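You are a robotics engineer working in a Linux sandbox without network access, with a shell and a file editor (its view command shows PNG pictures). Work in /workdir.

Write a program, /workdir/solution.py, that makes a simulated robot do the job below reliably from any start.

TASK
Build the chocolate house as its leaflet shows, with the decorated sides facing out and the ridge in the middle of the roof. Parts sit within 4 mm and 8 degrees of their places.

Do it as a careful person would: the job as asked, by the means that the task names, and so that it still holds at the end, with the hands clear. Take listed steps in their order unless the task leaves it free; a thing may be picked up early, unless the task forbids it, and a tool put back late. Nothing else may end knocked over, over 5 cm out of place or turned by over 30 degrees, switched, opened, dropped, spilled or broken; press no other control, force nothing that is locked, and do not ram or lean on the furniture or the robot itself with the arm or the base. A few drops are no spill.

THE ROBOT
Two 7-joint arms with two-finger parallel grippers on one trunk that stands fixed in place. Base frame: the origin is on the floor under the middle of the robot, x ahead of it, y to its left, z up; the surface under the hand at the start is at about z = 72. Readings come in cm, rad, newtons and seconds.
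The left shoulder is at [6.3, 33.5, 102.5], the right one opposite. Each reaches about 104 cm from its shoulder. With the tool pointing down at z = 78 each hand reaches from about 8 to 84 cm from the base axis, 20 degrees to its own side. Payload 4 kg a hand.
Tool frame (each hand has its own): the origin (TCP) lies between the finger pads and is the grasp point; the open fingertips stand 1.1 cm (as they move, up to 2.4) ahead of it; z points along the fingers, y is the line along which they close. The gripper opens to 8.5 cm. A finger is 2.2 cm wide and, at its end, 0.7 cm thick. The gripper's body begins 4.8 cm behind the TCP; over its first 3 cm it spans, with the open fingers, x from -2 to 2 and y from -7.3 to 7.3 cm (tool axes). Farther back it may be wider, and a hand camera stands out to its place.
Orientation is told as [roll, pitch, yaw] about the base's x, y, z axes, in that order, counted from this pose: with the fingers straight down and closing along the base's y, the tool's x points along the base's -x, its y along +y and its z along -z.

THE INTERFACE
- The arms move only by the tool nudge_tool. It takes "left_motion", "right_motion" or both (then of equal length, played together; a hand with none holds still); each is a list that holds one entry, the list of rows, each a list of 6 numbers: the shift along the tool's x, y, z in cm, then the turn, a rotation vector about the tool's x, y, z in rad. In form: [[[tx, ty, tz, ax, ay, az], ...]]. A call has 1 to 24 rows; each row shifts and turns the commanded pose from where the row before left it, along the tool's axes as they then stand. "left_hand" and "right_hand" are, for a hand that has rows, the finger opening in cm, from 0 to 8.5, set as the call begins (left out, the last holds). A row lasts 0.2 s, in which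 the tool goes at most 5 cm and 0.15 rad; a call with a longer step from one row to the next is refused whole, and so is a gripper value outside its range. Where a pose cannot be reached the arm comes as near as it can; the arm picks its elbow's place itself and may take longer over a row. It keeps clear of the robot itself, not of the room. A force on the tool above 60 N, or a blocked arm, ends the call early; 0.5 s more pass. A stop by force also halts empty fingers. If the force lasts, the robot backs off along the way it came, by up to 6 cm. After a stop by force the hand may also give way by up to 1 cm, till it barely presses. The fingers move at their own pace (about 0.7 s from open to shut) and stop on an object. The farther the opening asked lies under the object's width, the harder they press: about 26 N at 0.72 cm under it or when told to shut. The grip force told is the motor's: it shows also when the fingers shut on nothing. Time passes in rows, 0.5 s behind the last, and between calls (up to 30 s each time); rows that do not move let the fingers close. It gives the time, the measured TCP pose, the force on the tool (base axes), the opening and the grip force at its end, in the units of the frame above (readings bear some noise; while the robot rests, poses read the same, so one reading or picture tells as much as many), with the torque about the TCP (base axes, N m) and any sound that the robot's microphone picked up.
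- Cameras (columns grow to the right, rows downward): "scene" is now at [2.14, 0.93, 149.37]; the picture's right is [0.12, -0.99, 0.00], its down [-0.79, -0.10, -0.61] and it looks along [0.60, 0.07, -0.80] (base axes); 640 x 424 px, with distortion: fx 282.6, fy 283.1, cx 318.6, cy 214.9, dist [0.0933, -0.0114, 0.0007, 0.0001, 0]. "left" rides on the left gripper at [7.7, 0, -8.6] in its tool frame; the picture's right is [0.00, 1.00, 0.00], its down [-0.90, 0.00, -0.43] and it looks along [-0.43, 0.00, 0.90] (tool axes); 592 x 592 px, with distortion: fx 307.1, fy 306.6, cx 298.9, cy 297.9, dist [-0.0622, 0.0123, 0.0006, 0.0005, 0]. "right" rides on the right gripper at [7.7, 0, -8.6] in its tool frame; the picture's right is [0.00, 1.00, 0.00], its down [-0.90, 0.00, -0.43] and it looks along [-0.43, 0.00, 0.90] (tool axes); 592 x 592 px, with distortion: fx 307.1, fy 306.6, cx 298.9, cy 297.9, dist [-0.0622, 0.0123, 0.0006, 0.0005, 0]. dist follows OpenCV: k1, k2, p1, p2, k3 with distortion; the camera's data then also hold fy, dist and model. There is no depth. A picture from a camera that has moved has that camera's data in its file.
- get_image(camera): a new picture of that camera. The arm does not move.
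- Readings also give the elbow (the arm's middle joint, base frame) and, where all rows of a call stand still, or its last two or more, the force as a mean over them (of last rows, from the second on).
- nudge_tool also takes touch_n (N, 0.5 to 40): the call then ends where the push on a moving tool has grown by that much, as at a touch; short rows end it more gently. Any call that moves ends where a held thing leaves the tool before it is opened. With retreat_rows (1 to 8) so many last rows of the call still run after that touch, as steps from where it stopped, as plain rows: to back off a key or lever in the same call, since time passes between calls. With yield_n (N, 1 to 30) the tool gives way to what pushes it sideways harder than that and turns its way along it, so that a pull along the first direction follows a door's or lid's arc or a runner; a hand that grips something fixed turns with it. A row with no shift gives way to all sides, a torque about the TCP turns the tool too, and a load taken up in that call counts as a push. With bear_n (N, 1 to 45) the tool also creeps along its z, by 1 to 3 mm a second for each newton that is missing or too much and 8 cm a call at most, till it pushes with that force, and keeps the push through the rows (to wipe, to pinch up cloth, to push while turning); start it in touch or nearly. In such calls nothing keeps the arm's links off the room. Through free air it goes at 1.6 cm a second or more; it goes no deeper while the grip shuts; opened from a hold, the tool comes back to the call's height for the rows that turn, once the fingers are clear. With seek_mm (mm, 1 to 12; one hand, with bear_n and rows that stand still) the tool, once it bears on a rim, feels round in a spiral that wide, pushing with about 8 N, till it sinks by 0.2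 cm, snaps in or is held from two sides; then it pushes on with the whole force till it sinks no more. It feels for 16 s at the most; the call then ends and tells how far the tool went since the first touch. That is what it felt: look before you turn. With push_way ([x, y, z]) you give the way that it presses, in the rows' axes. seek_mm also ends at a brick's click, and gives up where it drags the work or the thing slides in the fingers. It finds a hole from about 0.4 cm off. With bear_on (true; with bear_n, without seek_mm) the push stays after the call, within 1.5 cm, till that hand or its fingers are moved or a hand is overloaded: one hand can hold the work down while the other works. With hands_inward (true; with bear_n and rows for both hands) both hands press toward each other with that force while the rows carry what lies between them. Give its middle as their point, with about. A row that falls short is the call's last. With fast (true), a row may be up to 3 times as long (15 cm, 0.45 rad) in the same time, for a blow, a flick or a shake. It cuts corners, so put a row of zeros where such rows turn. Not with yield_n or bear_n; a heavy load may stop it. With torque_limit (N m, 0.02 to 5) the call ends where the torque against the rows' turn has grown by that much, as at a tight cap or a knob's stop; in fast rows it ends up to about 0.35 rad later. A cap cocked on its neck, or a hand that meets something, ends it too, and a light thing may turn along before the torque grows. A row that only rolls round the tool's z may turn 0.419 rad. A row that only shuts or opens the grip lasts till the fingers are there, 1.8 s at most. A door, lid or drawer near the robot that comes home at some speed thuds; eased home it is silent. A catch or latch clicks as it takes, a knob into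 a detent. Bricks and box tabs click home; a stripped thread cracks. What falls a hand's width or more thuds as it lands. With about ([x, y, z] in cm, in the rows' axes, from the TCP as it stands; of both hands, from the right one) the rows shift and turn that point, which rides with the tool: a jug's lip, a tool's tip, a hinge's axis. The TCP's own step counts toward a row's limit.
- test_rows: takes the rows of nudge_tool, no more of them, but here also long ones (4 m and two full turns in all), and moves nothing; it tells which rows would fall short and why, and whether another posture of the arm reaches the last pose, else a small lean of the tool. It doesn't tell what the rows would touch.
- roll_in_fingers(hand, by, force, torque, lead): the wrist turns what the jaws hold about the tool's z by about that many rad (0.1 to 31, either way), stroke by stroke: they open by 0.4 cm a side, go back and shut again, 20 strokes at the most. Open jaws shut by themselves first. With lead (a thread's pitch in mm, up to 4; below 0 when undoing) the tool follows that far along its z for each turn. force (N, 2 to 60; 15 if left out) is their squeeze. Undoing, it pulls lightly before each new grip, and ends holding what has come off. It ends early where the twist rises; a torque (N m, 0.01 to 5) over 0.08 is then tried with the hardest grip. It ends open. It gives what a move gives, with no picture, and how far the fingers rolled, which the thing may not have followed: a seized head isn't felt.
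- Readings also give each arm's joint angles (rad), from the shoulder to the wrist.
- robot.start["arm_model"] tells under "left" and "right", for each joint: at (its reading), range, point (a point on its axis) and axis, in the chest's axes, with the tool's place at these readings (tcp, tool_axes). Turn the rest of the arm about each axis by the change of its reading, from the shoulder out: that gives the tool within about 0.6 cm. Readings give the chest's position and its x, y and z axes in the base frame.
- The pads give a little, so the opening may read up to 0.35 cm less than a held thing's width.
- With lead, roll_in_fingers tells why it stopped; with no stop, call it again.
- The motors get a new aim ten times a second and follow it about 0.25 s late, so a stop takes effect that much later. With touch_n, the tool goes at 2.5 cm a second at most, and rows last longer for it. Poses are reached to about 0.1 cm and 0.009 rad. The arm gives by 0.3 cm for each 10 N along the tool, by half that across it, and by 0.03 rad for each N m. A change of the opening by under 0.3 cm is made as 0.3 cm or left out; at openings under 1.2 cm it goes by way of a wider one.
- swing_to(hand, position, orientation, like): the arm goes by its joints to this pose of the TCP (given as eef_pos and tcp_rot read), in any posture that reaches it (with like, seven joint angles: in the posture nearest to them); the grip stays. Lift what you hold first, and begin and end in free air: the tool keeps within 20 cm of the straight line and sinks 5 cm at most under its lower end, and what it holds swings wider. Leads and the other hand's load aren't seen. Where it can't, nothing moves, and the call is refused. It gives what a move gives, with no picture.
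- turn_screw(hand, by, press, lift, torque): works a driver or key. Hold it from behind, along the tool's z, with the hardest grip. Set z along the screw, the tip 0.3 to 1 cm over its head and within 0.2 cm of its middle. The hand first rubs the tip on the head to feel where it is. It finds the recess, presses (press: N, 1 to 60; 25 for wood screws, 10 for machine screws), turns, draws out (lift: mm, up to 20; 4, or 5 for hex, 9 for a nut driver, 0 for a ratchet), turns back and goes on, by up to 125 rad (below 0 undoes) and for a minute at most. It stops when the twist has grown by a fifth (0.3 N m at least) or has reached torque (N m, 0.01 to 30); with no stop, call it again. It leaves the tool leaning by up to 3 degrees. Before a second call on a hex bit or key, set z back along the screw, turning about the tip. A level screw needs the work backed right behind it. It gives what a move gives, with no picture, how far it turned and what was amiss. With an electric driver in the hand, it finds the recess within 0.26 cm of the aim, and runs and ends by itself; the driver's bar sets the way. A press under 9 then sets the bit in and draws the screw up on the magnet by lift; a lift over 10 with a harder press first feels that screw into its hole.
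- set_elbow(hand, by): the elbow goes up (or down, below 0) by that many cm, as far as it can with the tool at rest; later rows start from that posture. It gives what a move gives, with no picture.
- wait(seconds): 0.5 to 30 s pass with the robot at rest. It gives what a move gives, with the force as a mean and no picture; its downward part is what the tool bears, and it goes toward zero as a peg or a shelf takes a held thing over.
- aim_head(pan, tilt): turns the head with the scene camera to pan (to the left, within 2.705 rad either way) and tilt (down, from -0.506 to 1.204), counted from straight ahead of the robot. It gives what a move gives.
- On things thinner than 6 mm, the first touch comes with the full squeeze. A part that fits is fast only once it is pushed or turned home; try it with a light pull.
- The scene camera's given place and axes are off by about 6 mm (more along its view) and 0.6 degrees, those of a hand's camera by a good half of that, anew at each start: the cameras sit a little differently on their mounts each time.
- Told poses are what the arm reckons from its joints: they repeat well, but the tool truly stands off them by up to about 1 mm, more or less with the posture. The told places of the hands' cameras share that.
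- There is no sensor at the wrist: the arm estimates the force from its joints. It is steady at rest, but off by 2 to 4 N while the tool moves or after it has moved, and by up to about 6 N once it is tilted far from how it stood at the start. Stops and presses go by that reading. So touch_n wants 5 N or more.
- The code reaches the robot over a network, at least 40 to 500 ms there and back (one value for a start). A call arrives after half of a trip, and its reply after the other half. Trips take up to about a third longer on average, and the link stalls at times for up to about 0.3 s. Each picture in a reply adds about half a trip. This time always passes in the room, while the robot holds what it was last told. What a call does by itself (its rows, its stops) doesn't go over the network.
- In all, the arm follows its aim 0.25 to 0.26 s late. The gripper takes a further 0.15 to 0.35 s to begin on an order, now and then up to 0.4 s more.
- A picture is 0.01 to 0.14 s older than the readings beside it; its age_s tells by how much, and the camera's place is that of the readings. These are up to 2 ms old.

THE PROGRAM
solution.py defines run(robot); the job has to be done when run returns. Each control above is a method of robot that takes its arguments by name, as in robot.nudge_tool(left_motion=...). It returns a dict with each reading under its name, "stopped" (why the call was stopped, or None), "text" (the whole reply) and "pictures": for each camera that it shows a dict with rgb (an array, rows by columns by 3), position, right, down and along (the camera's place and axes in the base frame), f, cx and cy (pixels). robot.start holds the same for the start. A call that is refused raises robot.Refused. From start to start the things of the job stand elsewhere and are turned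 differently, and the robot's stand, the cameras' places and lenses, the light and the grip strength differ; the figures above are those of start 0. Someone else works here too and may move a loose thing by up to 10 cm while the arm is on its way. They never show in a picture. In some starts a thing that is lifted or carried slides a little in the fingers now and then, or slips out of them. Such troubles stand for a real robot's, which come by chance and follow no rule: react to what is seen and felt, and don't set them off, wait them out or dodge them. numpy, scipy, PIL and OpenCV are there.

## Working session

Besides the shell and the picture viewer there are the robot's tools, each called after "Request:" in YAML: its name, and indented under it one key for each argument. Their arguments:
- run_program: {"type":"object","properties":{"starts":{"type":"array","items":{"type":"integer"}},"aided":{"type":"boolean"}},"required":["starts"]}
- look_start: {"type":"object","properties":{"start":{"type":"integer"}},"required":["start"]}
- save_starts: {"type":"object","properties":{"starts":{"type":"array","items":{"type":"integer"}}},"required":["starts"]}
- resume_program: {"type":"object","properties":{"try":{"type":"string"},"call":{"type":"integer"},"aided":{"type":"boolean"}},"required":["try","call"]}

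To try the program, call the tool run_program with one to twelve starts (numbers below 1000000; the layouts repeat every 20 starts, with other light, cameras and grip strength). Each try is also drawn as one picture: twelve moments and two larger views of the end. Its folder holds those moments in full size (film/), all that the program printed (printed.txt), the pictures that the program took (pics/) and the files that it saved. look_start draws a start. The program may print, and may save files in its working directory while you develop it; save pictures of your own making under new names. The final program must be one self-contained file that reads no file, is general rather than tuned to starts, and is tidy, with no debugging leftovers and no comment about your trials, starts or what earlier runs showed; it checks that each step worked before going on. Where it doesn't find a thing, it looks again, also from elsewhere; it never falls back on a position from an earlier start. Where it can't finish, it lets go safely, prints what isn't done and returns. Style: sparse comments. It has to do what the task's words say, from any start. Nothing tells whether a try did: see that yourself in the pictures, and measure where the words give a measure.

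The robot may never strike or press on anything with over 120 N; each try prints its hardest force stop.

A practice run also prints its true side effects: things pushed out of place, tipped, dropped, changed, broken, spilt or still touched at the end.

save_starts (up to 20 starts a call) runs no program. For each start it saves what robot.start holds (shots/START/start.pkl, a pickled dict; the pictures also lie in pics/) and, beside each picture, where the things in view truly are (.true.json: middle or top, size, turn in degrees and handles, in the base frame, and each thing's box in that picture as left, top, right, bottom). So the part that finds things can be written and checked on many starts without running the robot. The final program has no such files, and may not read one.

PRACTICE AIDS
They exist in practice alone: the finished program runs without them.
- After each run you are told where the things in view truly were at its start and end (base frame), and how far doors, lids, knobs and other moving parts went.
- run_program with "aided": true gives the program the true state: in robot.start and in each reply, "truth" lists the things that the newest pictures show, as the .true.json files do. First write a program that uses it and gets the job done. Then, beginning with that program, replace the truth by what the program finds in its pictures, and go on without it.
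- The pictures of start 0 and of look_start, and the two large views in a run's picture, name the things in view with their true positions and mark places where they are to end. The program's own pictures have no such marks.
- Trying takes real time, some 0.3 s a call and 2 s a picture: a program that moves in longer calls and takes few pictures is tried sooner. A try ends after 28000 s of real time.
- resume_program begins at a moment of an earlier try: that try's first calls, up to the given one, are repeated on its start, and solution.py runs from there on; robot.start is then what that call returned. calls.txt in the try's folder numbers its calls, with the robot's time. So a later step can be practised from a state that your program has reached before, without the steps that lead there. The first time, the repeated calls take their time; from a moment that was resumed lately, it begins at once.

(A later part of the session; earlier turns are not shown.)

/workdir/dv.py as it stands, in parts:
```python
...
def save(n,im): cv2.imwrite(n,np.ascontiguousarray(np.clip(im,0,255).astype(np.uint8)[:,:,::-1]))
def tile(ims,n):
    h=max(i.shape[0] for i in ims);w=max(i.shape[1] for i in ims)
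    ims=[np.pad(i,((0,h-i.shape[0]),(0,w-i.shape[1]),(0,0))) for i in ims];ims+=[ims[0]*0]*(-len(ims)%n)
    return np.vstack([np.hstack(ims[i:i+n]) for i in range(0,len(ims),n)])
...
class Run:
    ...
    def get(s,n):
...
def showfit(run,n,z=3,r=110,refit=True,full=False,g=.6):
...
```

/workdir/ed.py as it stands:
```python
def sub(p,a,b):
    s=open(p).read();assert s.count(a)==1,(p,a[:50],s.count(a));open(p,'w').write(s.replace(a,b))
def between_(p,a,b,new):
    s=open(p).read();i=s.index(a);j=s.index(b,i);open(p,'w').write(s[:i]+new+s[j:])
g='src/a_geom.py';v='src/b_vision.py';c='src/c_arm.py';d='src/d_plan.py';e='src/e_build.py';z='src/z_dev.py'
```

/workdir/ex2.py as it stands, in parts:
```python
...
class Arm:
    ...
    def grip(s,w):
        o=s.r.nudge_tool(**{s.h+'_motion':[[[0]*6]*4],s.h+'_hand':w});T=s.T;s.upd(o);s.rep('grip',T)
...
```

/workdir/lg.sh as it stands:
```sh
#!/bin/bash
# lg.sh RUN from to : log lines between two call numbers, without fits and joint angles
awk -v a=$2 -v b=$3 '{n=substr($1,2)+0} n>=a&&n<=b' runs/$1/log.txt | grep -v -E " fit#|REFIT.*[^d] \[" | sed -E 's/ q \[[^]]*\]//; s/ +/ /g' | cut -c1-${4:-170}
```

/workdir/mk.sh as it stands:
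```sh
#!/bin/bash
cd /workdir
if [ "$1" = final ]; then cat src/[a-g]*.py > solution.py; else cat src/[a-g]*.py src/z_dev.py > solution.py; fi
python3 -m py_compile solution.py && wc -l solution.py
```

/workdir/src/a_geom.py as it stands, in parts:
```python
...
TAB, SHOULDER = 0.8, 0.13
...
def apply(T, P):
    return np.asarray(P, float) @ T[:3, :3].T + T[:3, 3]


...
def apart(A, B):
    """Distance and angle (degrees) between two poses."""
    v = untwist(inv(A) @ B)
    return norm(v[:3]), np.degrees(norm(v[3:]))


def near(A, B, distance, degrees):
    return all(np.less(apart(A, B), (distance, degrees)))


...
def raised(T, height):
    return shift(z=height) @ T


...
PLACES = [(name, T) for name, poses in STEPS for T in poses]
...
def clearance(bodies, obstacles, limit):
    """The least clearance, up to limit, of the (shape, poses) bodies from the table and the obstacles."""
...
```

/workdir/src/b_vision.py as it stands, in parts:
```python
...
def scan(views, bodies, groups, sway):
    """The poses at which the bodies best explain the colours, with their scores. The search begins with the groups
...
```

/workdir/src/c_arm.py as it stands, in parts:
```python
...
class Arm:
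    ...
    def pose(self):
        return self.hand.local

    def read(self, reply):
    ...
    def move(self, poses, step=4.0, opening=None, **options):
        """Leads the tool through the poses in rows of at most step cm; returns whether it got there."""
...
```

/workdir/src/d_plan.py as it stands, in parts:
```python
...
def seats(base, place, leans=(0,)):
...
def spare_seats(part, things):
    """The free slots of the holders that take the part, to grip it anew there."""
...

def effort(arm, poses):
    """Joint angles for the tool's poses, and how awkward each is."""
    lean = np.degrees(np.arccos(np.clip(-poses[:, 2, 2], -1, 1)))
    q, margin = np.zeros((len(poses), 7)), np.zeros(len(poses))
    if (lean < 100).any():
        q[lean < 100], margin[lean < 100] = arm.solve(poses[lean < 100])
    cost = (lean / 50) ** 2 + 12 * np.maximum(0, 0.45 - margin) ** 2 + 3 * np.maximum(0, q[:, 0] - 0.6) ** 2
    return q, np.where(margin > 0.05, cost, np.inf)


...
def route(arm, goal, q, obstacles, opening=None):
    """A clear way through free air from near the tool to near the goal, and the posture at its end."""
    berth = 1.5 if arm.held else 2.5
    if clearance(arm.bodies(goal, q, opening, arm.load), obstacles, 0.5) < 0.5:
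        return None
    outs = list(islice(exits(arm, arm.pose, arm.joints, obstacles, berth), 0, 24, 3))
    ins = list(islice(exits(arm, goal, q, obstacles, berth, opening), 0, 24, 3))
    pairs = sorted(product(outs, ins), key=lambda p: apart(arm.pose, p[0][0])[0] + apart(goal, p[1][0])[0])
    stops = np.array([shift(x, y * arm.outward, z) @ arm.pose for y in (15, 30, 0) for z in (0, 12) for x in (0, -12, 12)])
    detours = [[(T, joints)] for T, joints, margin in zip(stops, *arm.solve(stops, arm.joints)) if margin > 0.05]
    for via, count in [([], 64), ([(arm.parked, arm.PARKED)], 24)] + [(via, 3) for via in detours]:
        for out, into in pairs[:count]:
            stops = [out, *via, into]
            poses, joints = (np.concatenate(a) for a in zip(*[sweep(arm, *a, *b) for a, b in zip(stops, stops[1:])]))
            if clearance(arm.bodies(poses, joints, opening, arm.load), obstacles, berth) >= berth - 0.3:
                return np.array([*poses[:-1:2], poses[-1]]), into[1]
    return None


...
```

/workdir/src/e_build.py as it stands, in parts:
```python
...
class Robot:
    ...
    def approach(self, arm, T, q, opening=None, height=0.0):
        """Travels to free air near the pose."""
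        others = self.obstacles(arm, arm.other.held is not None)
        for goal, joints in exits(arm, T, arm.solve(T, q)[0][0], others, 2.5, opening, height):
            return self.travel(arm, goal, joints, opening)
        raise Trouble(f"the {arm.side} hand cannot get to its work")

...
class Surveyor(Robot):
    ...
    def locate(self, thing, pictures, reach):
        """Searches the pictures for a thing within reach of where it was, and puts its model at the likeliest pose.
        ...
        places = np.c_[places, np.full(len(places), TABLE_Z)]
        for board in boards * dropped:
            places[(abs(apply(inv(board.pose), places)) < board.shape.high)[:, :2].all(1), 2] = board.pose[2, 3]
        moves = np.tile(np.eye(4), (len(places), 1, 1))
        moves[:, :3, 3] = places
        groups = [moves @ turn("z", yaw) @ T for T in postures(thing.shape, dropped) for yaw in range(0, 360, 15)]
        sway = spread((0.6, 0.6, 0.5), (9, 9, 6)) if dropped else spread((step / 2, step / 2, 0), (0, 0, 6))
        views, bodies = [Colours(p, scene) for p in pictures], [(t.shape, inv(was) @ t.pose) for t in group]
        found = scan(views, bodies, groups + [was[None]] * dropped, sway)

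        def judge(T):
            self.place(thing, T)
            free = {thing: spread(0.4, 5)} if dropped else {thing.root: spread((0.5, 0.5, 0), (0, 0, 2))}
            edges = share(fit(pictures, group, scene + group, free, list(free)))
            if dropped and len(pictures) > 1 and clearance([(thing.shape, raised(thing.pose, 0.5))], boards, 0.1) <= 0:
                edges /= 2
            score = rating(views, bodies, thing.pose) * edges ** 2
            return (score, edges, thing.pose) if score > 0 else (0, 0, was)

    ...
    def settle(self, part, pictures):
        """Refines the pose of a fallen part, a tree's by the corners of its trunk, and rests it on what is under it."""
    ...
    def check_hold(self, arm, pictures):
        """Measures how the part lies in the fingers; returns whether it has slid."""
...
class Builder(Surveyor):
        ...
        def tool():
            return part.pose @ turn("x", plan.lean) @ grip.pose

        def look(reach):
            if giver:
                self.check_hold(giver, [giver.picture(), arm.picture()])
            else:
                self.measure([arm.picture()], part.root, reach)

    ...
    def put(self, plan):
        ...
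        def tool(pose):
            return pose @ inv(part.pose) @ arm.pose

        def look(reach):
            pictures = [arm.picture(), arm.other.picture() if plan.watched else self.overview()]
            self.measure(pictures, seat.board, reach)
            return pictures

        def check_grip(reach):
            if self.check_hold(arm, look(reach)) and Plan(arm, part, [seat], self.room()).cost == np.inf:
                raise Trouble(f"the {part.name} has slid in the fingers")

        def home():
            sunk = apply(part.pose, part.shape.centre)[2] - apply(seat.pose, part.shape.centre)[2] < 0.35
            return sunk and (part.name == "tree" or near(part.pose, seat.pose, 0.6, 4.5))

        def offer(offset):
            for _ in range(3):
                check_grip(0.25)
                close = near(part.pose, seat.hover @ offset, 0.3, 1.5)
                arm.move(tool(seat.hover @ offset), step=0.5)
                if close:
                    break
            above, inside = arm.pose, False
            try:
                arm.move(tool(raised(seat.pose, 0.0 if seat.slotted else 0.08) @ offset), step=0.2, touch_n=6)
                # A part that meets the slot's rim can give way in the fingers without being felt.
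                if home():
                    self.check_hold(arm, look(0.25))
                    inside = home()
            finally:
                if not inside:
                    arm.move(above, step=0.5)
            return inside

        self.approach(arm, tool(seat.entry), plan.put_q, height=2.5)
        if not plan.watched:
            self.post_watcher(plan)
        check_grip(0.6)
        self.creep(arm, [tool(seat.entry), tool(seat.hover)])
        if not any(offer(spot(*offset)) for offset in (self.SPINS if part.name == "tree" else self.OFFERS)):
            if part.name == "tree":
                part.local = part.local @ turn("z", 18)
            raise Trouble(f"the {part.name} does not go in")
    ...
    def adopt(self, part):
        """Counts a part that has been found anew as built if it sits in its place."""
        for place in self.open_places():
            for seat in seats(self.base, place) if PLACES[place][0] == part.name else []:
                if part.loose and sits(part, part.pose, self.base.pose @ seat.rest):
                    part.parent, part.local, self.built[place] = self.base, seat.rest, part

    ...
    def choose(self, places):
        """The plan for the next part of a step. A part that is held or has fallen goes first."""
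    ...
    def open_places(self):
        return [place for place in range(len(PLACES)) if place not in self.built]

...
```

```bash
cd /workdir && echo "== 55"; ./lg.sh 015_start55 296 314 200 | cut -c1-200; echo "== 50"; ./lg.sh 015_start50 444 500 210 | grep -v -E "travel#|watch|REFIT" | cut -c1-175
```

```text
== 55
[297 656s] SEATED#661
[297 656s] DONE roof slab TRUE off [ 0.09 -0.15 -0.01] yaw -85.0/-86 tilt 45/45
[297 656s] CHOOSE#667 9.1s
[297 656s] TAKE#668 ridge right cost 0.6 lean 0 at [ 43.83 -20.33 72. ] grip [0. 0. 5.18] [ 0. 0. -1.] [1. 0. 0.] -> [ 0.48 0.95 -0.04 0.9 0.04 1.3 1.13]
[297 656s] travel#669 right [ 43.83 -20.33 88.68]
[298 665s] nudge r 14 [ 43.81 -20.35 88.67] d [ -2.91 -1.99 -10.51] err [-0.02 -0.02 -0.01] 0.4 w 3.63 F [0.5, -1.4, -0.5] 
[298 665s] travel#670 left [47.68 10.13 99.56]
[299 668s] nudge l 2 [59.61 -2.29 91.35] d [-0. -0. 2.5] err [0.05 0.05 0.06] 0.2 w 1.99 F [-1.3, 1.2, -0.2] 
[300 672s] nudge l 16 [ 47.44 13.62 104.55] d [-12.14 15.91 13.21] err [-0.03 -0. -0.01] 0.3 w 8.5 F [0.8, 2.3, 0.5] 
[301 675s] nudge l 13 [47.66 10.14 99.61] d [ 0.24 -3.49 -4.99] err [-0.02 0.01 0.05] 0.4 w 8.5 F [0.0, 1.9, -0.3] 
[301 675s] watch 15.1s True [38.83 17.5 98.98]
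[301 675s] POSTED True
[303 676s] nudge r 2 [ 43.94 -20.27 84.67] d [ 0.11 0.02 -3.99] err [ 0.04 0.04 -0.03] 0.4 w 3.63 F [0.0, -0.9, -0.5] 
[304 679s] nudge r 8 [ 44.02 -20.38 80.67] d [ 0.06 -0.02 -3.96] err [ 0.02 -0.09 -0.04] 0.2 w 3.63 F [0.1, -1.0, 0.7] 
[306 681s] nudge r 9 [ 43.93 -20.22 77.15] d [-0.07 0.09 -3.56] err [-0.02 0.07 0.04] 0.2 w 3.63 F [0.3, -1.0, -0.3] 
[307 684s] nudge r 4 [ 43.96 -20.34 77.08] d [0. 0. 0.] err [ 0.03 -0.12 -0.07] 0.3 w 2.22 F [-0.2, -0.5, -0.9] 
[308 685s] nudge r 3 [ 43.92 -20.33 78.59] d [0. 0. 1.5] err [-0.04 0.01 0.01] 0.0 w 2.22 F [-0.6, 0.1, -1.8] 
[308 685s] PUT#679 ridge base [0. 2. 8.95] FACE 0.64
[308 685s] travel#680 right [62.45 -2.28 91.36]
[309 687s] nudge r 4 [ 40.59 -21.39 83.64] d [-3.31 -1.13 5. ] err [-0.02 0.07 0.05] 0.1 w 2.22 F [0.0, -0.6, -0.7] 
[312 695s] nudge r 24 [59.31 -3.99 93.82] d [18.79 17.43 10.22] err [-0.07 -0.03 -0.04] 0.3 w 0.0 F [0.2, -0.8, -0.9] DEV DROP heard: thud
[313 697s] TROUBLE in travel the ridge slipped out of the fingers
[314 698s] nudge l 4 [ 44.61 11.84 104.63] d [-3.05 1.71 5. ] err [ 0.01 -0.02 0. ] 0.1 w 8.5 F [1.3, 2.1, -0.1] 
== 50
[444 1049s] nudge l 2 [49.25 35.38 83.73] d [ 0.04 0.06 -3.98] err [-0.03 -0.05 0.06] 0.4 w 7.6 F [-1.4, 0.4, 0.3] 
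[445 1053s] nudge l 17 [49.35 35.46 76.14] d [ 0.08 0.09 -7.54] err [ 0.02 -0.01 -0.05] 0.2 w 7.6 F [-0.8, 0.5, -0.1] 
[447 1056s] nudge l 4 [49.34 35.52 76.17] d [0. 0. 0.] err [-0.01 0.06 0.03] 0.0 w 6.09 F [-0.9, 0.4, 0.1] 
[448 1057s] nudge l 3 [49.34 35.5 77.66] d [0. 0. 1.5] err [-0. -0.02 -0.01] 0.0 w 6.09 F [-0.2, 0.8, -2.3] 
[448 1057s] PUT#1069 fence base [ 5.2 -6.9 0. ] FACE 0.80
[449 1059s] nudge l 3 [47.56 32.44 80.16] d [-1.75 -3.03 2.5 ] err [-0.03 -0.03 -0. ] 0.0 w 6.09 F [0.7, -0.2, 0.0] 
[450 1061s] nudge l 10 [47.41 4.52 80.28] d [ -0.31 -28. 0.13] err [ 0.16 0.08 -0.01] 0.4 w 6.09 F [0.4, 0.9, -0.3] 
[452 1061s] HOLD#1077 [-0.05 0.01 -0.01] [ 0. 0.4 -0. ] TRUE off [ 0.04 0.03 -0.05] yaw -104.0/-104 tilt 0/0
[453 1067s] nudge l 11 [50.99 6.04 77.48] d [ 3.59 1.58 -2.81] err [-0.01 -0.06 0.01] 0.2 w 6.09 F [-0.1, 0.0, 0.4] 
[455 1067s] HOLD#1085 [-0.03 -0.01 0.02] [ 0. -0.2 0. ] TRUE off [-0.01 0.07 -0.07] yaw -105.0/-105 tilt 0/0
[456 1071s] nudge l 1 [51.07 6.03 77.5 ] d [0.08 0.04 0.03] err [ 0. -0.05 -0.01] 0.5 w 6.09 F [-0.4, 0.0, 0.9] 
[457 1073s] nudge l 7 [51.05 6.14 76.24] d [-0. 0.05 -1.24] err [-0.02 0.06 -0.02] 0.3 w 6.09 F [0.3, -1.0, 0.3] 
[459 1073s] HOLD#1099 SLID [-0.04 0.03 -0.05] [ 0. -13.3 -0. ] TRUE off [-0.29 0.11 -0.03] yaw -105.0/-105 tilt 1/14
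[460 1079s] nudge l 3 [51.13 6.01 77.56] d [ 0.02 -0.11 1.26] err [ 0.06 -0.02 0.06] 0.4 w 6.09 F [-0.4, -0.1, 0.8] 
[462 1079s] HOLD#1111 SLID [-0.01 -0.04 0.14] [-0. 13.9 0. ] TRUE off [-0.14 0.09 -0.18] yaw -105.0/-105 tilt 1/0
[463 1084s] nudge l 1 [51.13 5.91 77.56] d [ 0.02 -0.13 0.01] err [-0.02 0.03 -0.01] 0.5 w 6.09 F [-0.3, -0.2, 0.0] 
[464 1086s] nudge l 7 [51.14 5.87 77.07] d [ 0.02 -0.03 -1.24] err [-0.01 -0.01 0.75] 0.4 w 6.09 F [-0.3, 0.0, 2.2] stopped in row 6 (left hand): the force on the tool changed
[465 1086s] nudge l 1 [51.1 5.92 77.55] d [-0.01 0.04 0.49] err [-0.03 0.01 -0.01] 0.0 w 6.09 F [0.4, -0.5, 0.5] 
[467 1086s] HOLD#1125 [ 0.03 -0. 0.02] [-0. -0. 0.] TRUE off [-0.14 0.07 -0.2 ] yaw -105.0/-105 tilt 0/0
[468 1091s] nudge l 1 [51.19 6.23 77.5 ] d [0.1 0.29 0.02] err [-0.01 0.02 -0.07] 0.7 w 6.09 F [0.3, -0.8, 0.9] 
[470 1091s] HOLD#1139 [-0.02 -0.02 0.02] [ 0. -0.1 0. ] TRUE off [-0.08 0.03 -0.28] yaw -105.0/-105 tilt 1/1
[471 1095s] nudge l 1 [51.28 6.16 77.66] d [ 0.02 -0.06 0.09] err [ 0.07 -0.01 0.07] 0.4 w 6.09 F [1.1, -0.5, 1.2] 
[472 1097s] nudge l 7 [51.11 6.11 76.89] d [-0.07 0.01 -1.32] err [-0.1 -0.06 0.55] 0.2 w 6.09 F [-0.1, -1.4, 0.3] stopped in row 7 (left hand): the force on the tool changed 
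[473 1098s] nudge l 2 [51.37 6.25 77.78] d [0.17 0.05 0.77] err [0.09 0.09 0.12] 0.2 w 6.09 F [0.5, -0.2, -0.7] 
[475 1098s] HOLD#1153 [ 0.01 0.02 -0.01] [ 0. 0.1 -0. ] TRUE off [-0.08 0.12 -0.19] yaw -105.0/-105 tilt 1/0
[476 1102s] nudge l 1 [51.29 5.93 77.49] d [-0.08 -0.29 -0.19] err [ 0. -0.03 -0.1 ] 0.5 w 6.09 F [0.0, 0.3, -0.6] 
[478 1102s] HOLD#1167 [ 0.02 -0.02 -0.09] [ 0. -0.4 0. ] TRUE off [-0.04 0.12 -0.09] yaw -104.0/-104 tilt 1/0
[479 1106s] nudge l 1 [51.29 5.96 77.52] d [0. 0.05 0.05] err [-0. -0.02 -0.02] 0.4 w 6.09 F [-0.2, 0.8, -0.3] 
[480 1108s] nudge l 7 [51.34 5.95 77.05] d [ 0. 0.02 -1.23] err [ 0.05 -0.03 0.76] 0.2 w 6.09 F [0.4, 0.2, 1.1] stopped in row 6 (left hand): the force on the tool changed by 
[481 1109s] nudge l 1 [51.21 5.99 77.53] d [-0.05 0.01 0.47] err [-0.08 0.03 0.01] 0.2 w 6.09 F [0.5, -0.7, -0.3] 
[483 1109s] HOLD#1177 [ 0.03 -0. 0.02] [-0. 0. -0.] TRUE off [-0.1 0.08 -0.16] yaw -105.0/-105 tilt 1/1
[484 1113s] nudge l 1 [51.01 6.01 77.53] d [-0.23 0.05 -0.02] err [ 0.03 -0.03 0.02] 0.2 w 6.09 F [0.1, 0.2, -0.3] 
[485 1115s] nudge l 7 [50.97 6.05 76.29] d [-0.03 0.03 -1.27] err [-0.01 0.01 0.03] 0.5 w 6.09 F [1.0, 0.2, 0.2] 
[487 1115s] HOLD#1185 SLID [-0.1 0.03 -0.02] [ 0. -12.9 -0. ] TRUE off [-0.31 0.16 -0.06] yaw -105.0/-104 tilt 0/12
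[488 1121s] nudge l 3 [51.09 5.99 77.47] d [ 0.04 -0.04 1.24] err [ 0.08 -0.02 -0.06] 0.1 w 6.09 F [-0.3, -0.4, -0.4] 
[490 1121s] HOLD#1199 SLID [0.09 0.02 0.02] [ 0. 12.5 -0. ] TRUE off [-0.05 0.03 -0.14] yaw -105.0/-104 tilt 1/1
[491 1126s] nudge l 1 [51.04 6.12 77.54] d [0.02 0.07 0.07] err [-0.07 0.06 -0. ] 0.4 w 6.09 F [-0.4, -0.8, 0.1] 
[492 1128s] nudge l 7 [51.04 6.02 76.28] d [ 0.07 -0.06 -1.25] err [-0.07 -0.04 -0.01] 0.2 w 6.09 F [-2.1, -0.1, 2.7] 
[494 1128s] HOLD#1209 SLID [-0.07 -0.01 -0. ] [ 0. -10.2 -0. ] TRUE off [-0.31 0.11 -0.11] yaw -105.0/-104 tilt 0/11
[495 1133s] nudge l 3 [51.22 6.08 77.58] d [0. 0.1 1.26] err [ 0.18 -0.04 0.04] 0.4 w 6.09 F [0.0, -0.9, -0.5] 
[497 1133s] HOLD#1221 SLID [ 0.07 -0. 0.02] [ 0. 9.5 -0. ] TRUE off [-0.02 0.02 -0.16] yaw -105.0/-104 tilt 0/1
[498 1138s] nudge l 1 [50.95 5.79 77.51] d [-0.12 -0.33 0.02] err [-0.15 0.04 -0.09] 0.3 w 6.09 F [0.5, 0.1, 0.0] 
[500 1138s] HOLD#1235 [ 0. 0.01 -0.02] [ 0. 0.4 -0. ] TRUE off [-0.07 0.02 -0.21] yaw -105.0/-104 tilt 0/0
```

```bash
cd /workdir && cat g21.py; grep -E "SLID" runs/015_start54/log.txt runs/014_start43/log.txt runs/015_start52/log.txt runs/015_start46/log.txt| cut -c1-200; cat b1.py
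```

```text
from dv import *
import sys
ims=[]
for a in sys.argv[1:]:
    name,n=a.split(':');r=Run(name);k=r.get(int(n));b,arm,pics=k['b'],k['arm'],k['pictures'];part=arm.held
    P=part.middle
    for stage in (0,1):
        for p in pics:
            R=int(1.5*part.shape.radius*p.focal[0]/norm(p.pose[:3,3]-P))
            ims.append(cv2.resize(overlay(p,[part,arm.hand] if 0 else None,380/2/R,around(p,P,R),.6,Edges(p,[part],b.scene())),(380,380)))
        print(part.middle,agreement(pics,part,b.scene(),0),[len(Edges(p,[part],b.scene()).pixels) for p in pics])
        if not stage: b.check_hold(arm,pics)
save('v/a.png',tile(ims,4))
runs/015_start54/log.txt:[408 871s]  HOLD#869 SLID [-0.02 -0.   -0.08] [ -0.  -11.5   0. ] TRUE off [ 0.34  0.18 -0.18] yaw 115.0/116 tilt 0/12
runs/015_start54/log.txt:[411 876s]  HOLD#883 SLID [ 0.04 -0.    0.02] [-0.  11.9  0. ] TRUE off [ 0.19  0.11 -0.25] yaw 115.0/116 tilt 0/0
runs/014_start43/log.txt:[165 343s]  HOLD#364 SLID [ 0.28 -0.05 -0.16] [-0.  -7.6  0. ] TRUE off [-0.15  0.01  0.14] yaw -89.0/-89 tilt 0/8
runs/014_start43/log.txt:[168 347s]  HOLD#378 SLID [-0.14  0.03  0.12] [ 0.   6.7 -0. ] TRUE off [-0.12  0.08  0.03] yaw -90.0/-90 tilt 1/0
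runs/015_start52/log.txt:[404 1058s]  HOLD#853 SLID [-0.37 -0.06 -0.07] [-0.   9.2 -0. ] TRUE off [ 0.04  0.1  -0.06] yaw 78.0/77 tilt 9/9
runs/015_start52/log.txt:[484 1276s]  HOLD#1039 SLID [ 0.4  -0.06 -0.05] [-0.  -9.3  0. ] TRUE off [-0.03  0.04 -0.07] yaw -103.0/-103 tilt 9/9
runs/015_start46/log.txt:[538 1471s]  HOLD#1197 SLID [-0.09  0.03 -0.  ] [-0.  -4.2  0. ] TRUE off [-0.05  0.06 -0.14] yaw 81.0/80 tilt 5/4
# benchmark of check_hold on logged pictures
from dv import *
import sys
def job(name):
    rng=np.random.default_rng(1)
    r=Run(name);holds=[n for n,(t,_) in r.snaps.items() if t=='hold'];last=None;cnt=0;out=[];N=Counter()
    for n in holds:
        k=r.get(n);b,arm,pics=k['b'],k['arm'],k['pictures'];part=arm.held;pads=part.parent
        key=(len(b.built),);cnt=cnt+1 if key==last else 0;last=key
        if cnt>1: continue
        tr=[x for p in pics for x in r.truth.get(p.idx,[]) if x['name'].endswith(part.name)]
        if not tr: continue
        c=min(tr,key=lambda x:norm(x['centre']-part.middle))['centre']
        e0=norm(part.middle-c);b.check_hold(arm,pics);e1=norm(part.middle-c);good=pads.local;G=part.pose;N['n']+=1
        if e1>.3: out.append('%s:%d %s BAD %.2f>%.2f'%(name,n,part.name,e0,e1));continue
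        for j in range(2):
            v=rng.normal(size=2);v=v/norm(v)*rng.uniform(.3,1.3)
            pads.local=good@twist([v[0],0,v[1],0,np.radians(rng.normal()*5),0]);b.check_hold(arm,pics)
            d,ang=apart(G,part.pose);N['p']+=1
            if d>.25 or ang>4: N[part.name]+=1
    return out,N
if __name__=='__main__':
    from multiprocessing import Pool
    T=Counter()
    with Pool(2) as p:
        for o,N in p.imap(job,sys.argv[1:]): T+=N;[print(x) for x in o]
    print(dict(T))
```

```bash
cd /workdir && export OMP_NUM_THREADS=1 && python3 g21.py 015_start50:1099 015_start54:869 014_start43:364 015_start51:820
```

```text
[50.94  6.18 74.69] 0.7440588429313708 [27, 13]
[50.71  6.21 74.77] 0.8015261076215416 [28, 13]
[62.54  1.79 74.8 ] 0.6924941291880935 [30, 14]
[62.74  1.88 74.92] 0.7126481283296462 [29, 16]
[45.11 -4.94 75.44] 0.7022704494933141 [39, 11]
[44.95 -4.99 75.64] 0.7052529451228463 [38, 11]
[42.53  0.27 77.6 ] 0.513632400316159 [36, 37]
[42.41 -0.19 76.87] 0.6811071867268479 [41, 28]
```

View /workdir/v/a.png

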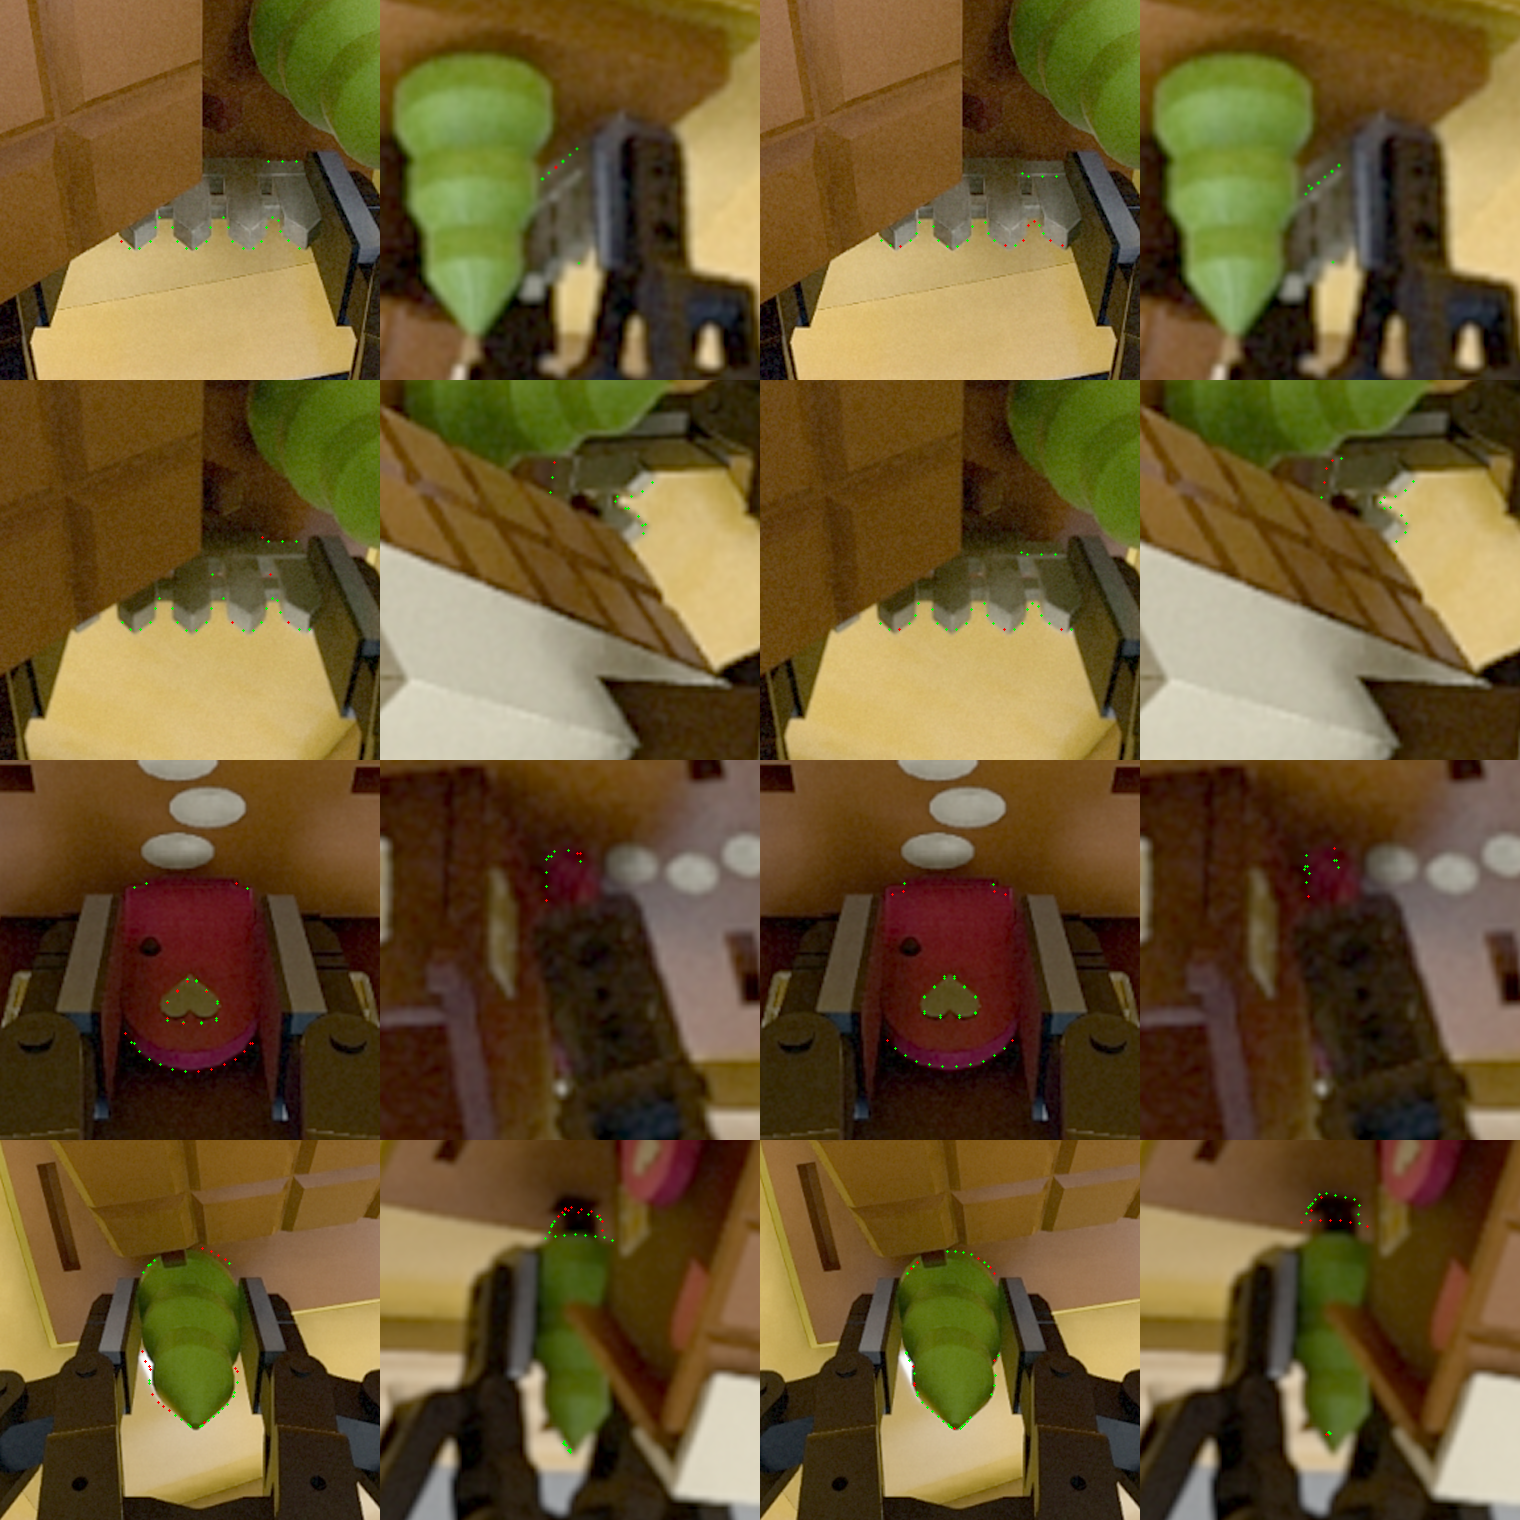

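```bash
cd /workdir && cp -r src src_v4 && cat > e1.py <<'EOF'
from ed import *
between_(e,'''        def offer(offset):''','''        self.approach(arm, tool(seat.entry)''','''        def lower(offset):
            arm.move(tool(raised(seat.pose, 0.0 if seat.slotted else 0.08) @ offset), step=0.2, touch_n=6)
            return home()

        def insert(offset):
            """A part that meets the slot's rim can give way in the fingers unfelt; that must still show once it is lifted."""
            above, hold = arm.pose, part.parent.local
            if not lower(offset):
                return False
            self.check_hold(arm, look(0.25))
            if home():
                return True
            arm.move(above, step=0.5)
            part.parent.local = hold
            return not self.check_hold(arm, look(0.25)) and lower(offset)

        def offer(offset):
            for _ in range(3):
                check_grip(0.25)
                close = near(part.pose, seat.hover @ offset, 0.3, 1.5)
                arm.move(tool(seat.hover @ offset), step=0.5)
                if close:
                    break
            above, inside = arm.pose, False
            try:
                inside = insert(offset)
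            finally:
                if not inside:
                    arm.move(above, step=0.5)
            return inside

''')
sub(e,'''        found = scan(views, bodies, groups + [was[None]] * dropped, sway)
''','''        if dropped:
            groups += [T[None] for T in (was, *niches(thing, self.base, scene))]
        found = scan(views, bodies, groups, sway)
''')
sub(e,'''            if dropped and len(pictures) > 1 and clearance([(thing.shape, raised(thing.pose, 0.5))], boards, 0.1) <= 0:
''','''            lifted = raised(thing.pose, 0.5 + TAB * (thing.pose[2, 2] > 0.9))
            if dropped and len(pictures) > 1 and clearance([(thing.shape, lifted)], boards, 0.1) <= 0:
''')
sub(d,'''def effort(arm, poses):''','''def niches(part, base, things):
    """The poses in which the part would rest in the house or in a holder, where no other is."""
    found = [seat for place, (name, _) in enumerate(PLACES) if name == part.name for seat in seats(base, place) if not seat.cost]
    poses = [seat.board.pose @ seat.rest for seat in found + spare_seats(part, things)]
    return [T for T in poses if all(norm(apply(T, part.shape.centre) - t.middle) > 2 for t in things)]


def effort(arm, poses):''')
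sub(d,'''    pairs = sorted(product(outs, ins), key=lambda p: apart(arm.pose, p[0][0])[0] + apart(goal, p[1][0])[0])
''','''
    def length(A, B):
        """With a part in the hand, a step toward the table's front edge counts more."""
        return apart(A, B)[0] + 2 * max(0, (A - B)[0, 3]) * bool(arm.held)

    pairs = sorted(product(outs, ins), key=lambda p: length(arm.pose, p[0][0]) + length(goal, p[1][0]))
''')
EOF
python3 e1.py && ./mk.sh; grep -E "LOCATE" runs/015_start47/log.txt | tail -12 | cut -c1-170;  grep -E "LOCATE" runs/015_start49/log.txt | tail -12 | cut -c1-170; awk '{n=substr($1,2)+0} n>=373&&n<=376' runs/015_start46/log.txt | grep fit# | cut -c1-200
```

```text
1948 solution.py
[334 709s] LOCATE#807 27.5s tree 0.89 [39.35 11.54 75.85] [-0.97 -0.22 -0.01] TRUE off [ 0.15  0.04 -0.65] yaw -84.0/103 tilt 10/11
[337 725s] LOCATE#819 12.2s tree 0.82 [39.17 11.41 76.3 ] [-0.07 -0.94 -0.33] TRUE off [-0.03 -0.09 -0.2 ] yaw -84.0/176 tilt 10/19
[339 733s] LOCATE#831 19.1s tree 0.43 [39.2  11.52 76.55] [0.44 0.88 0.16] TRUE off [0.   0.02 0.05] yaw -84.0/-26 tilt 10/10
[342 746s] LOCATE#843 64.1s tree 0.44 [39.19 11.51 76.5 ] [0.74 0.67 0.12] TRUE off [-0.01  0.01  0.  ] yaw -84.0/-47 tilt 10/10
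[344 768s] LOCATE#855 46.5s tree 0.44 [39.2  11.5  76.48] [ 0.87 -0.48 -0.09] TRUE off [-0.    0.   -0.02] yaw -84.0/-119 tilt 10/11
[347 793s] LOCATE#867 68.6s tree 0.45 [39.19 11.48 76.5 ] [ 0.99 -0.11 -0.03] TRUE off [-0.01 -0.02 -0.  ] yaw -84.0/-96 tilt 10/11
[351 816s] LOCATE#878 115.0s tree 0.91 [39.35 11.6  75.8 ] [-0.78 -0.62 -0.09] TRUE off [ 0.15  0.1  -0.7 ] yaw -84.0/130 tilt 10/11
[353 849s] LOCATE#890 8.3s tree 0.89 [39.17 11.51 76.44] [-0.43 -0.87 -0.25] TRUE off [-0.03  0.01 -0.06] yaw -84.0/155 tilt 10/16
[355 857s] LOCATE#902 12.8s tree 0.45 [39.18 11.5  76.55] [ 0.83 -0.55 -0.11] TRUE off [-0.02 -0.    0.05] yaw -84.0/-125 tilt 10/10
[358 869s] LOCATE#914 55.4s tree 0.45 [39.18 11.5  76.53] [-0.41 -0.9  -0.17] TRUE off [-0.02 -0.    0.03] yaw -84.0/156 tilt 10/11
[360 892s] LOCATE#926 30.4s tree 0.44 [39.19 11.51 76.51] [0.84 0.53 0.09] TRUE off [-0.01  0.01  0.01] yaw -84.0/-57 tilt 10/11
[363 917s] LOCATE#938 29.3s tree 0.43 [39.18 11.48 76.5 ] [ 0.89 -0.45 -0.09] TRUE off [-0.02 -0.02 -0.  ] yaw -84.0/-118 tilt 10/11
[180 438s] LOCATE#413 24.1s gable 0.93 [ 47.02 -17.35  77.53] [-0.86 -0.47  0.2 ] TRUE off [ 0.22 -0.15 -0.47] yaw 118.0/119 tilt 9/12
[182 451s] LOCATE#425 7.2s gable 0.54 [ 45.71 -18.6   76.16] [-0.55 -0.36  0.75] TRUE off [-1.09 -1.4  -1.84] yaw 118.0/47 tilt 9/83
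[184 460s] LOCATE#436 13.6s gable 0.47 [ 46.75 -17.21  77.87] [-0.87 -0.47  0.16] TRUE off [-0.05 -0.01 -0.13] yaw 118.0/118 tilt 9/9
[187 473s] LOCATE#448 51.1s gable 0.45 [ 46.77 -17.21  77.88] [-0.87 -0.47  0.16] TRUE off [-0.03 -0.01 -0.12] yaw 118.0/118 tilt 9/9
[190 498s] LOCATE#459 51.8s gable 0.41 [ 46.77 -17.23  77.84] [-0.87 -0.47  0.16] TRUE off [-0.03 -0.03 -0.16] yaw 118.0/118 tilt 9/9
[192 521s] LOCATE#470 47.1s gable 0.00 [ 46.77 -17.23  77.84] [-0.87 -0.47  0.16] TRUE off [-0.03 -0.03 -0.16] yaw 118.0/118 tilt 9/9
[196 543s] LOCATE#472 105.2s gable 0.94 [ 46.88 -17.26  77.79] [-0.87 -0.47  0.16] TRUE off [ 0.08 -0.06 -0.21] yaw 118.0/118 tilt 9/9
[198 577s] LOCATE#484 9.0s gable 0.94 [ 46.71 -17.25  77.77] [-0.87 -0.47  0.15] TRUE off [-0.09 -0.05 -0.23] yaw 118.0/118 tilt 9/9
[200 586s] LOCATE#493 16.6s gable 0.47 [ 46.76 -17.2   77.88] [-0.87 -0.47  0.16] TRUE off [-0.04 -0.   -0.12] yaw 118.0/118 tilt 9/9
[202 598s] LOCATE#505 62.3s gable 0.44 [ 46.75 -17.2   77.88] [-0.87 -0.47  0.16] TRUE off [-0.05  0.   -0.12] yaw 118.0/118 tilt 9/9
[204 619s] LOCATE#517 61.1s gable 0.42 [ 46.74 -17.19  77.88] [-0.87 -0.47  0.16] TRUE off [-0.06  0.01 -0.12] yaw 118.0/118 tilt 9/9
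[206 640s] LOCATE#529 57.9s gable 0.43 [ 46.75 -17.2   77.89] [-0.87 -0.47  0.15] TRUE off [-0.05  0.   -0.11] yaw 118.0/118 tilt 9/9
[373 1043s]  fit#788 [127] 0.94 ridge 180/183 | spot [ 0.2  -0.03 -0.13] [-0.1  0.   0.2]
[373 1043s]  fit#789 [127] 0.94 ridge 182/186 | spot [ 0.2  -0.03 -0.11] [-0.1  0.   0.2]
[373 1043s]  fit#790 [127] 0.93 ridge 174/179 | spot [-0.   -0.   -0.03] [-0.   0.1  0.1]
[376 1048s]  fit#792 [128] 0.04 ridge 6/155 | spot [ 0.16 -0.02 -0.01] [-0.   0.   0.2]
[376 1048s]  fit#793 [128] 0.15 ridge 15/94 | spot [-1.14 -0.4  -0.07] [0.  0.  0.3]
[376 1048s]  fit#794 [128] 0.14 ridge 22/154 | spot [ 0.03 -0.   -0.01] [ 0.   0.  -0.1]
```

```bash
cd /workdir && export OMP_NUM_THREADS=1 && python3 - <<'EOF'
from dv import *
r=Run('015_start46')
for i in (125,126,127,128,129,130):
    print(i,[(x['centre'],x['yaw']) for x in r.truth.get(i,[]) if x['name'].endswith('ridge')])
ims=showfit(r,788,z=1,full=True)+showfit(r,792,z=1,full=True)
save('v/a.png',tile(ims,2))
EOF
```

```text
125 [([39.1, -1.0, 74.2], 176.0)]
126 [([39.1, -1.0, 74.2], 176.0)]
127 [([39.1, -1.0, 74.2], 176.0)]
128 [([42.7, 4.9, 74.2], 176.0)]
129 [([42.7, 4.9, 74.2], 176.0)]
130 [([42.7, 4.9, 74.2], 176.0)]
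788 [('ridge', 180, 183)] [('spot', '[ 0.2  -0.03 -0.13] [-0.1  0.   0.2]')]
792 [('ridge', 6, 155)] [('spot', '[ 0.16 -0.02 -0.01] [-0.   0.   0.2]')]
```

View /workdir/v/a.png

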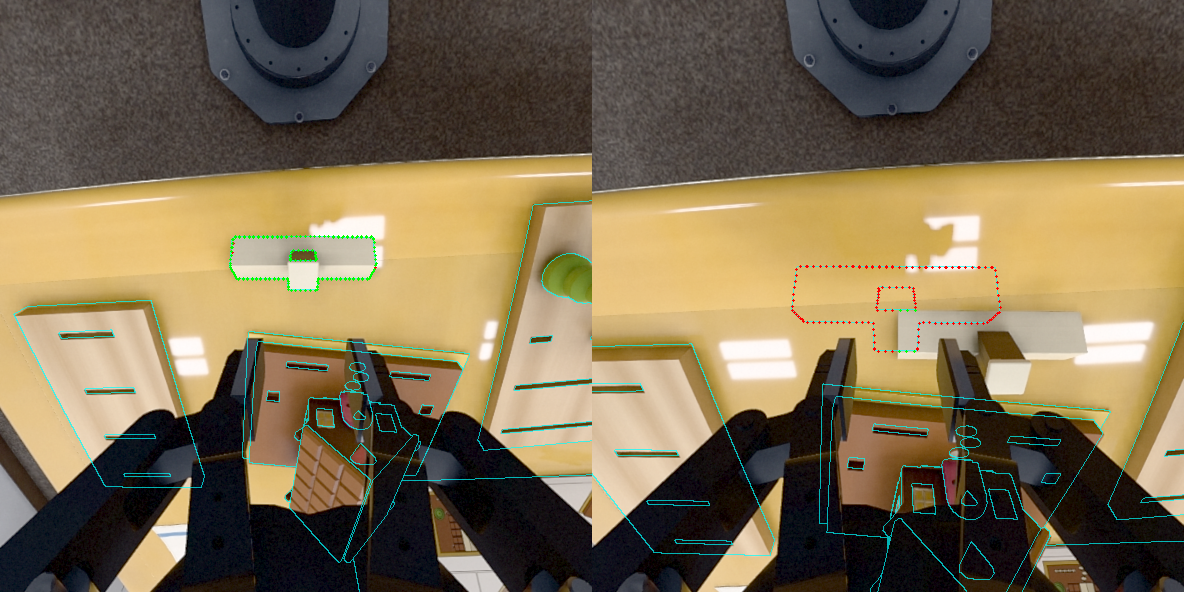

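```bash
cd /workdir && export OMP_NUM_THREADS=1 && grep -E "FOUND door|TAKE.*door" runs/015_start46/log.txt | cut -c1-220; awk '{n=substr($1,2)+0} n>=226&&n<=227' runs/015_start46/log.txt | grep fit# | cut -c1-200; python3 - <<'EOF'
from dv import *
import re
r=Run('015_start46');L=open(r.dir+'/log.txt').read().split('\n')
ns=[int(re.search(r'fit#(\d+)',l).group(1)) for l in L if 'fit#' in l and l.startswith(('[224 ','[227 '))]
ims=showfit(r,ns[2],z=2.5,r=110)+showfit(r,ns[-1],z=2.5,r=110)
save('v/a.png',tile(ims,2))
for name,n in (('015_start47',843),('015_start49',425),('015_start49',448)):
    r=Run(name);k=r.get(n);b,t=k['b'],k['thing'];t0=time.time();print(b.locate(t,k['pictures'],k['reach']),t.middle,t.pose[:3,2],time.time()-t0)
    if len(k['pictures'])==3:
        t.lost=False;b.settle(t,k['pictures']);b.adopt(t);pl=b.open_places();p=b.choose([x for x in pl if PLACES[x][0]==PLACES[pl[0]][0]]);print('plan',p.cost,p.arm.side,p.part is t,t.middle,p.seat and p.seat.board.name,p.grip.pose[:3,2])
EOF
```

```text
[190 448s] TAKE#400 door right cost 3.6 lean 0  at [47.57 21.1  73.6 ] grip [ 0.   -0.96  3.93] [ 0.    0.14 -0.99] [-1. -0. -0.] q [ 0.94  1.1  -0.07  0.94  0.2   1.03  2.09] -> [ 0.66  0.92 -0.09  1.38  0.25  0.78  2.0
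[222 557s] FOUND door [48.38 15.11 72.56] [ 0.1  -0.07 -0.99] [0.84 0.54 0.05] TRUE off [-0.02  0.01  0.06] yaw -57.0/-57 tilt 88/87
[222 557s] TAKE#462 door left cost 3.0 lean 0  at [46.93 14.17 72.46] grip [ 0.   -2.48  1.  ] [ 0.  1. -0.] [-1. -0. -0.] q [ 0.28  0.74 -0.14  1.95  0.2   0.34  2.  ] -> [ 0.28  0.74 -0.14  1.95  0.2   0.34  2.  ]
[248 686s] FOUND door [48.82 14.41 72.77] [ 0.07 -0.   -1.  ] [0.84 0.55 0.05] TRUE off [0.02 0.01 0.27] yaw -57.0/-57 tilt 87/87
[248 686s] TAKE#539 door left cost 5.2 lean 0  at [47.38 13.46 72.66] grip [ 0.   -2.24  0.3 ] [ 0.  1. -0.] [-1. -0. -0.] q [ 0.37  0.76 -0.11  1.88  0.23  0.46  1.91] -> [ 0.37  0.76 -0.11  1.88  0.23  0.46  1.91]
[258 745s] TAKE#550 door right cost 10.8 lean 0 meet at [47.26 13.47 73.91] grip [0.   0.   4.76] [ 0.  0. -1.] [0. 1. 0.] q [ 0.12  0.75 -0.13  1.47 -0.75  1.24  0.6 ] -> [ 0.19  0.96  0.02  1.2  -0.02  0.99 -1.74]
[289 842s] TAKE#621 door right cost 2.2 lean 0  at [ 65.8  -22.45  73.56] grip [ 0.   -0.96  3.93] [ 0.    0.14 -0.99] [-1. -0. -0.] q [ 0.16  1.09 -0.01  0.96 -0.02  1.23 -0.16] -> [ 0.66  0.91 -0.09  1.38  0.25  0.78  
[227 595s]  fit#469 [76] 0.82 door 73/81 | spot [ 0.05  0.04 -0.17] [0.  0.  0.3]
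[227 595s]  fit#470 [76] 0.82 door 73/81 | spot [ 0.07  0.04 -0.2 ] [ 0.1 -0.   0.1]
[227 595s]  fit#471 [76] 0.81 door 72/81 | spot [ 0.02  0.01 -0.03] [ 0.1 -0.   0. ]
467 [('door', 79, 84)] [('spot', '[ 0.02  0.01 -0.04] [ 0. -0. -0.]')]
471 [('door', 72, 81)] [('spot', '[ 0.02  0.01 -0.03] [ 0.1 -0.   0. ]')]
0.864406779661017 [39.2  11.5  76.53] [ 0.01 -0.18  0.98] 16.99007821083069
plan 1.4929267455322224 left True [39.19 11.51 76.52] base [ 0.12 -0.06 -0.99]
0.5392156862745098 [ 45.71 -18.6   76.16] [ 0.65 -0.75  0.12] 2.2334136962890625
0.8982035928143712 [ 46.77 -17.21  77.88] [0.14 0.07 0.99] 16.317477703094482
plan 0.6691277518145625 right True [ 46.77 -17.21  77.89] base [-0.14  0.   -0.99]
```

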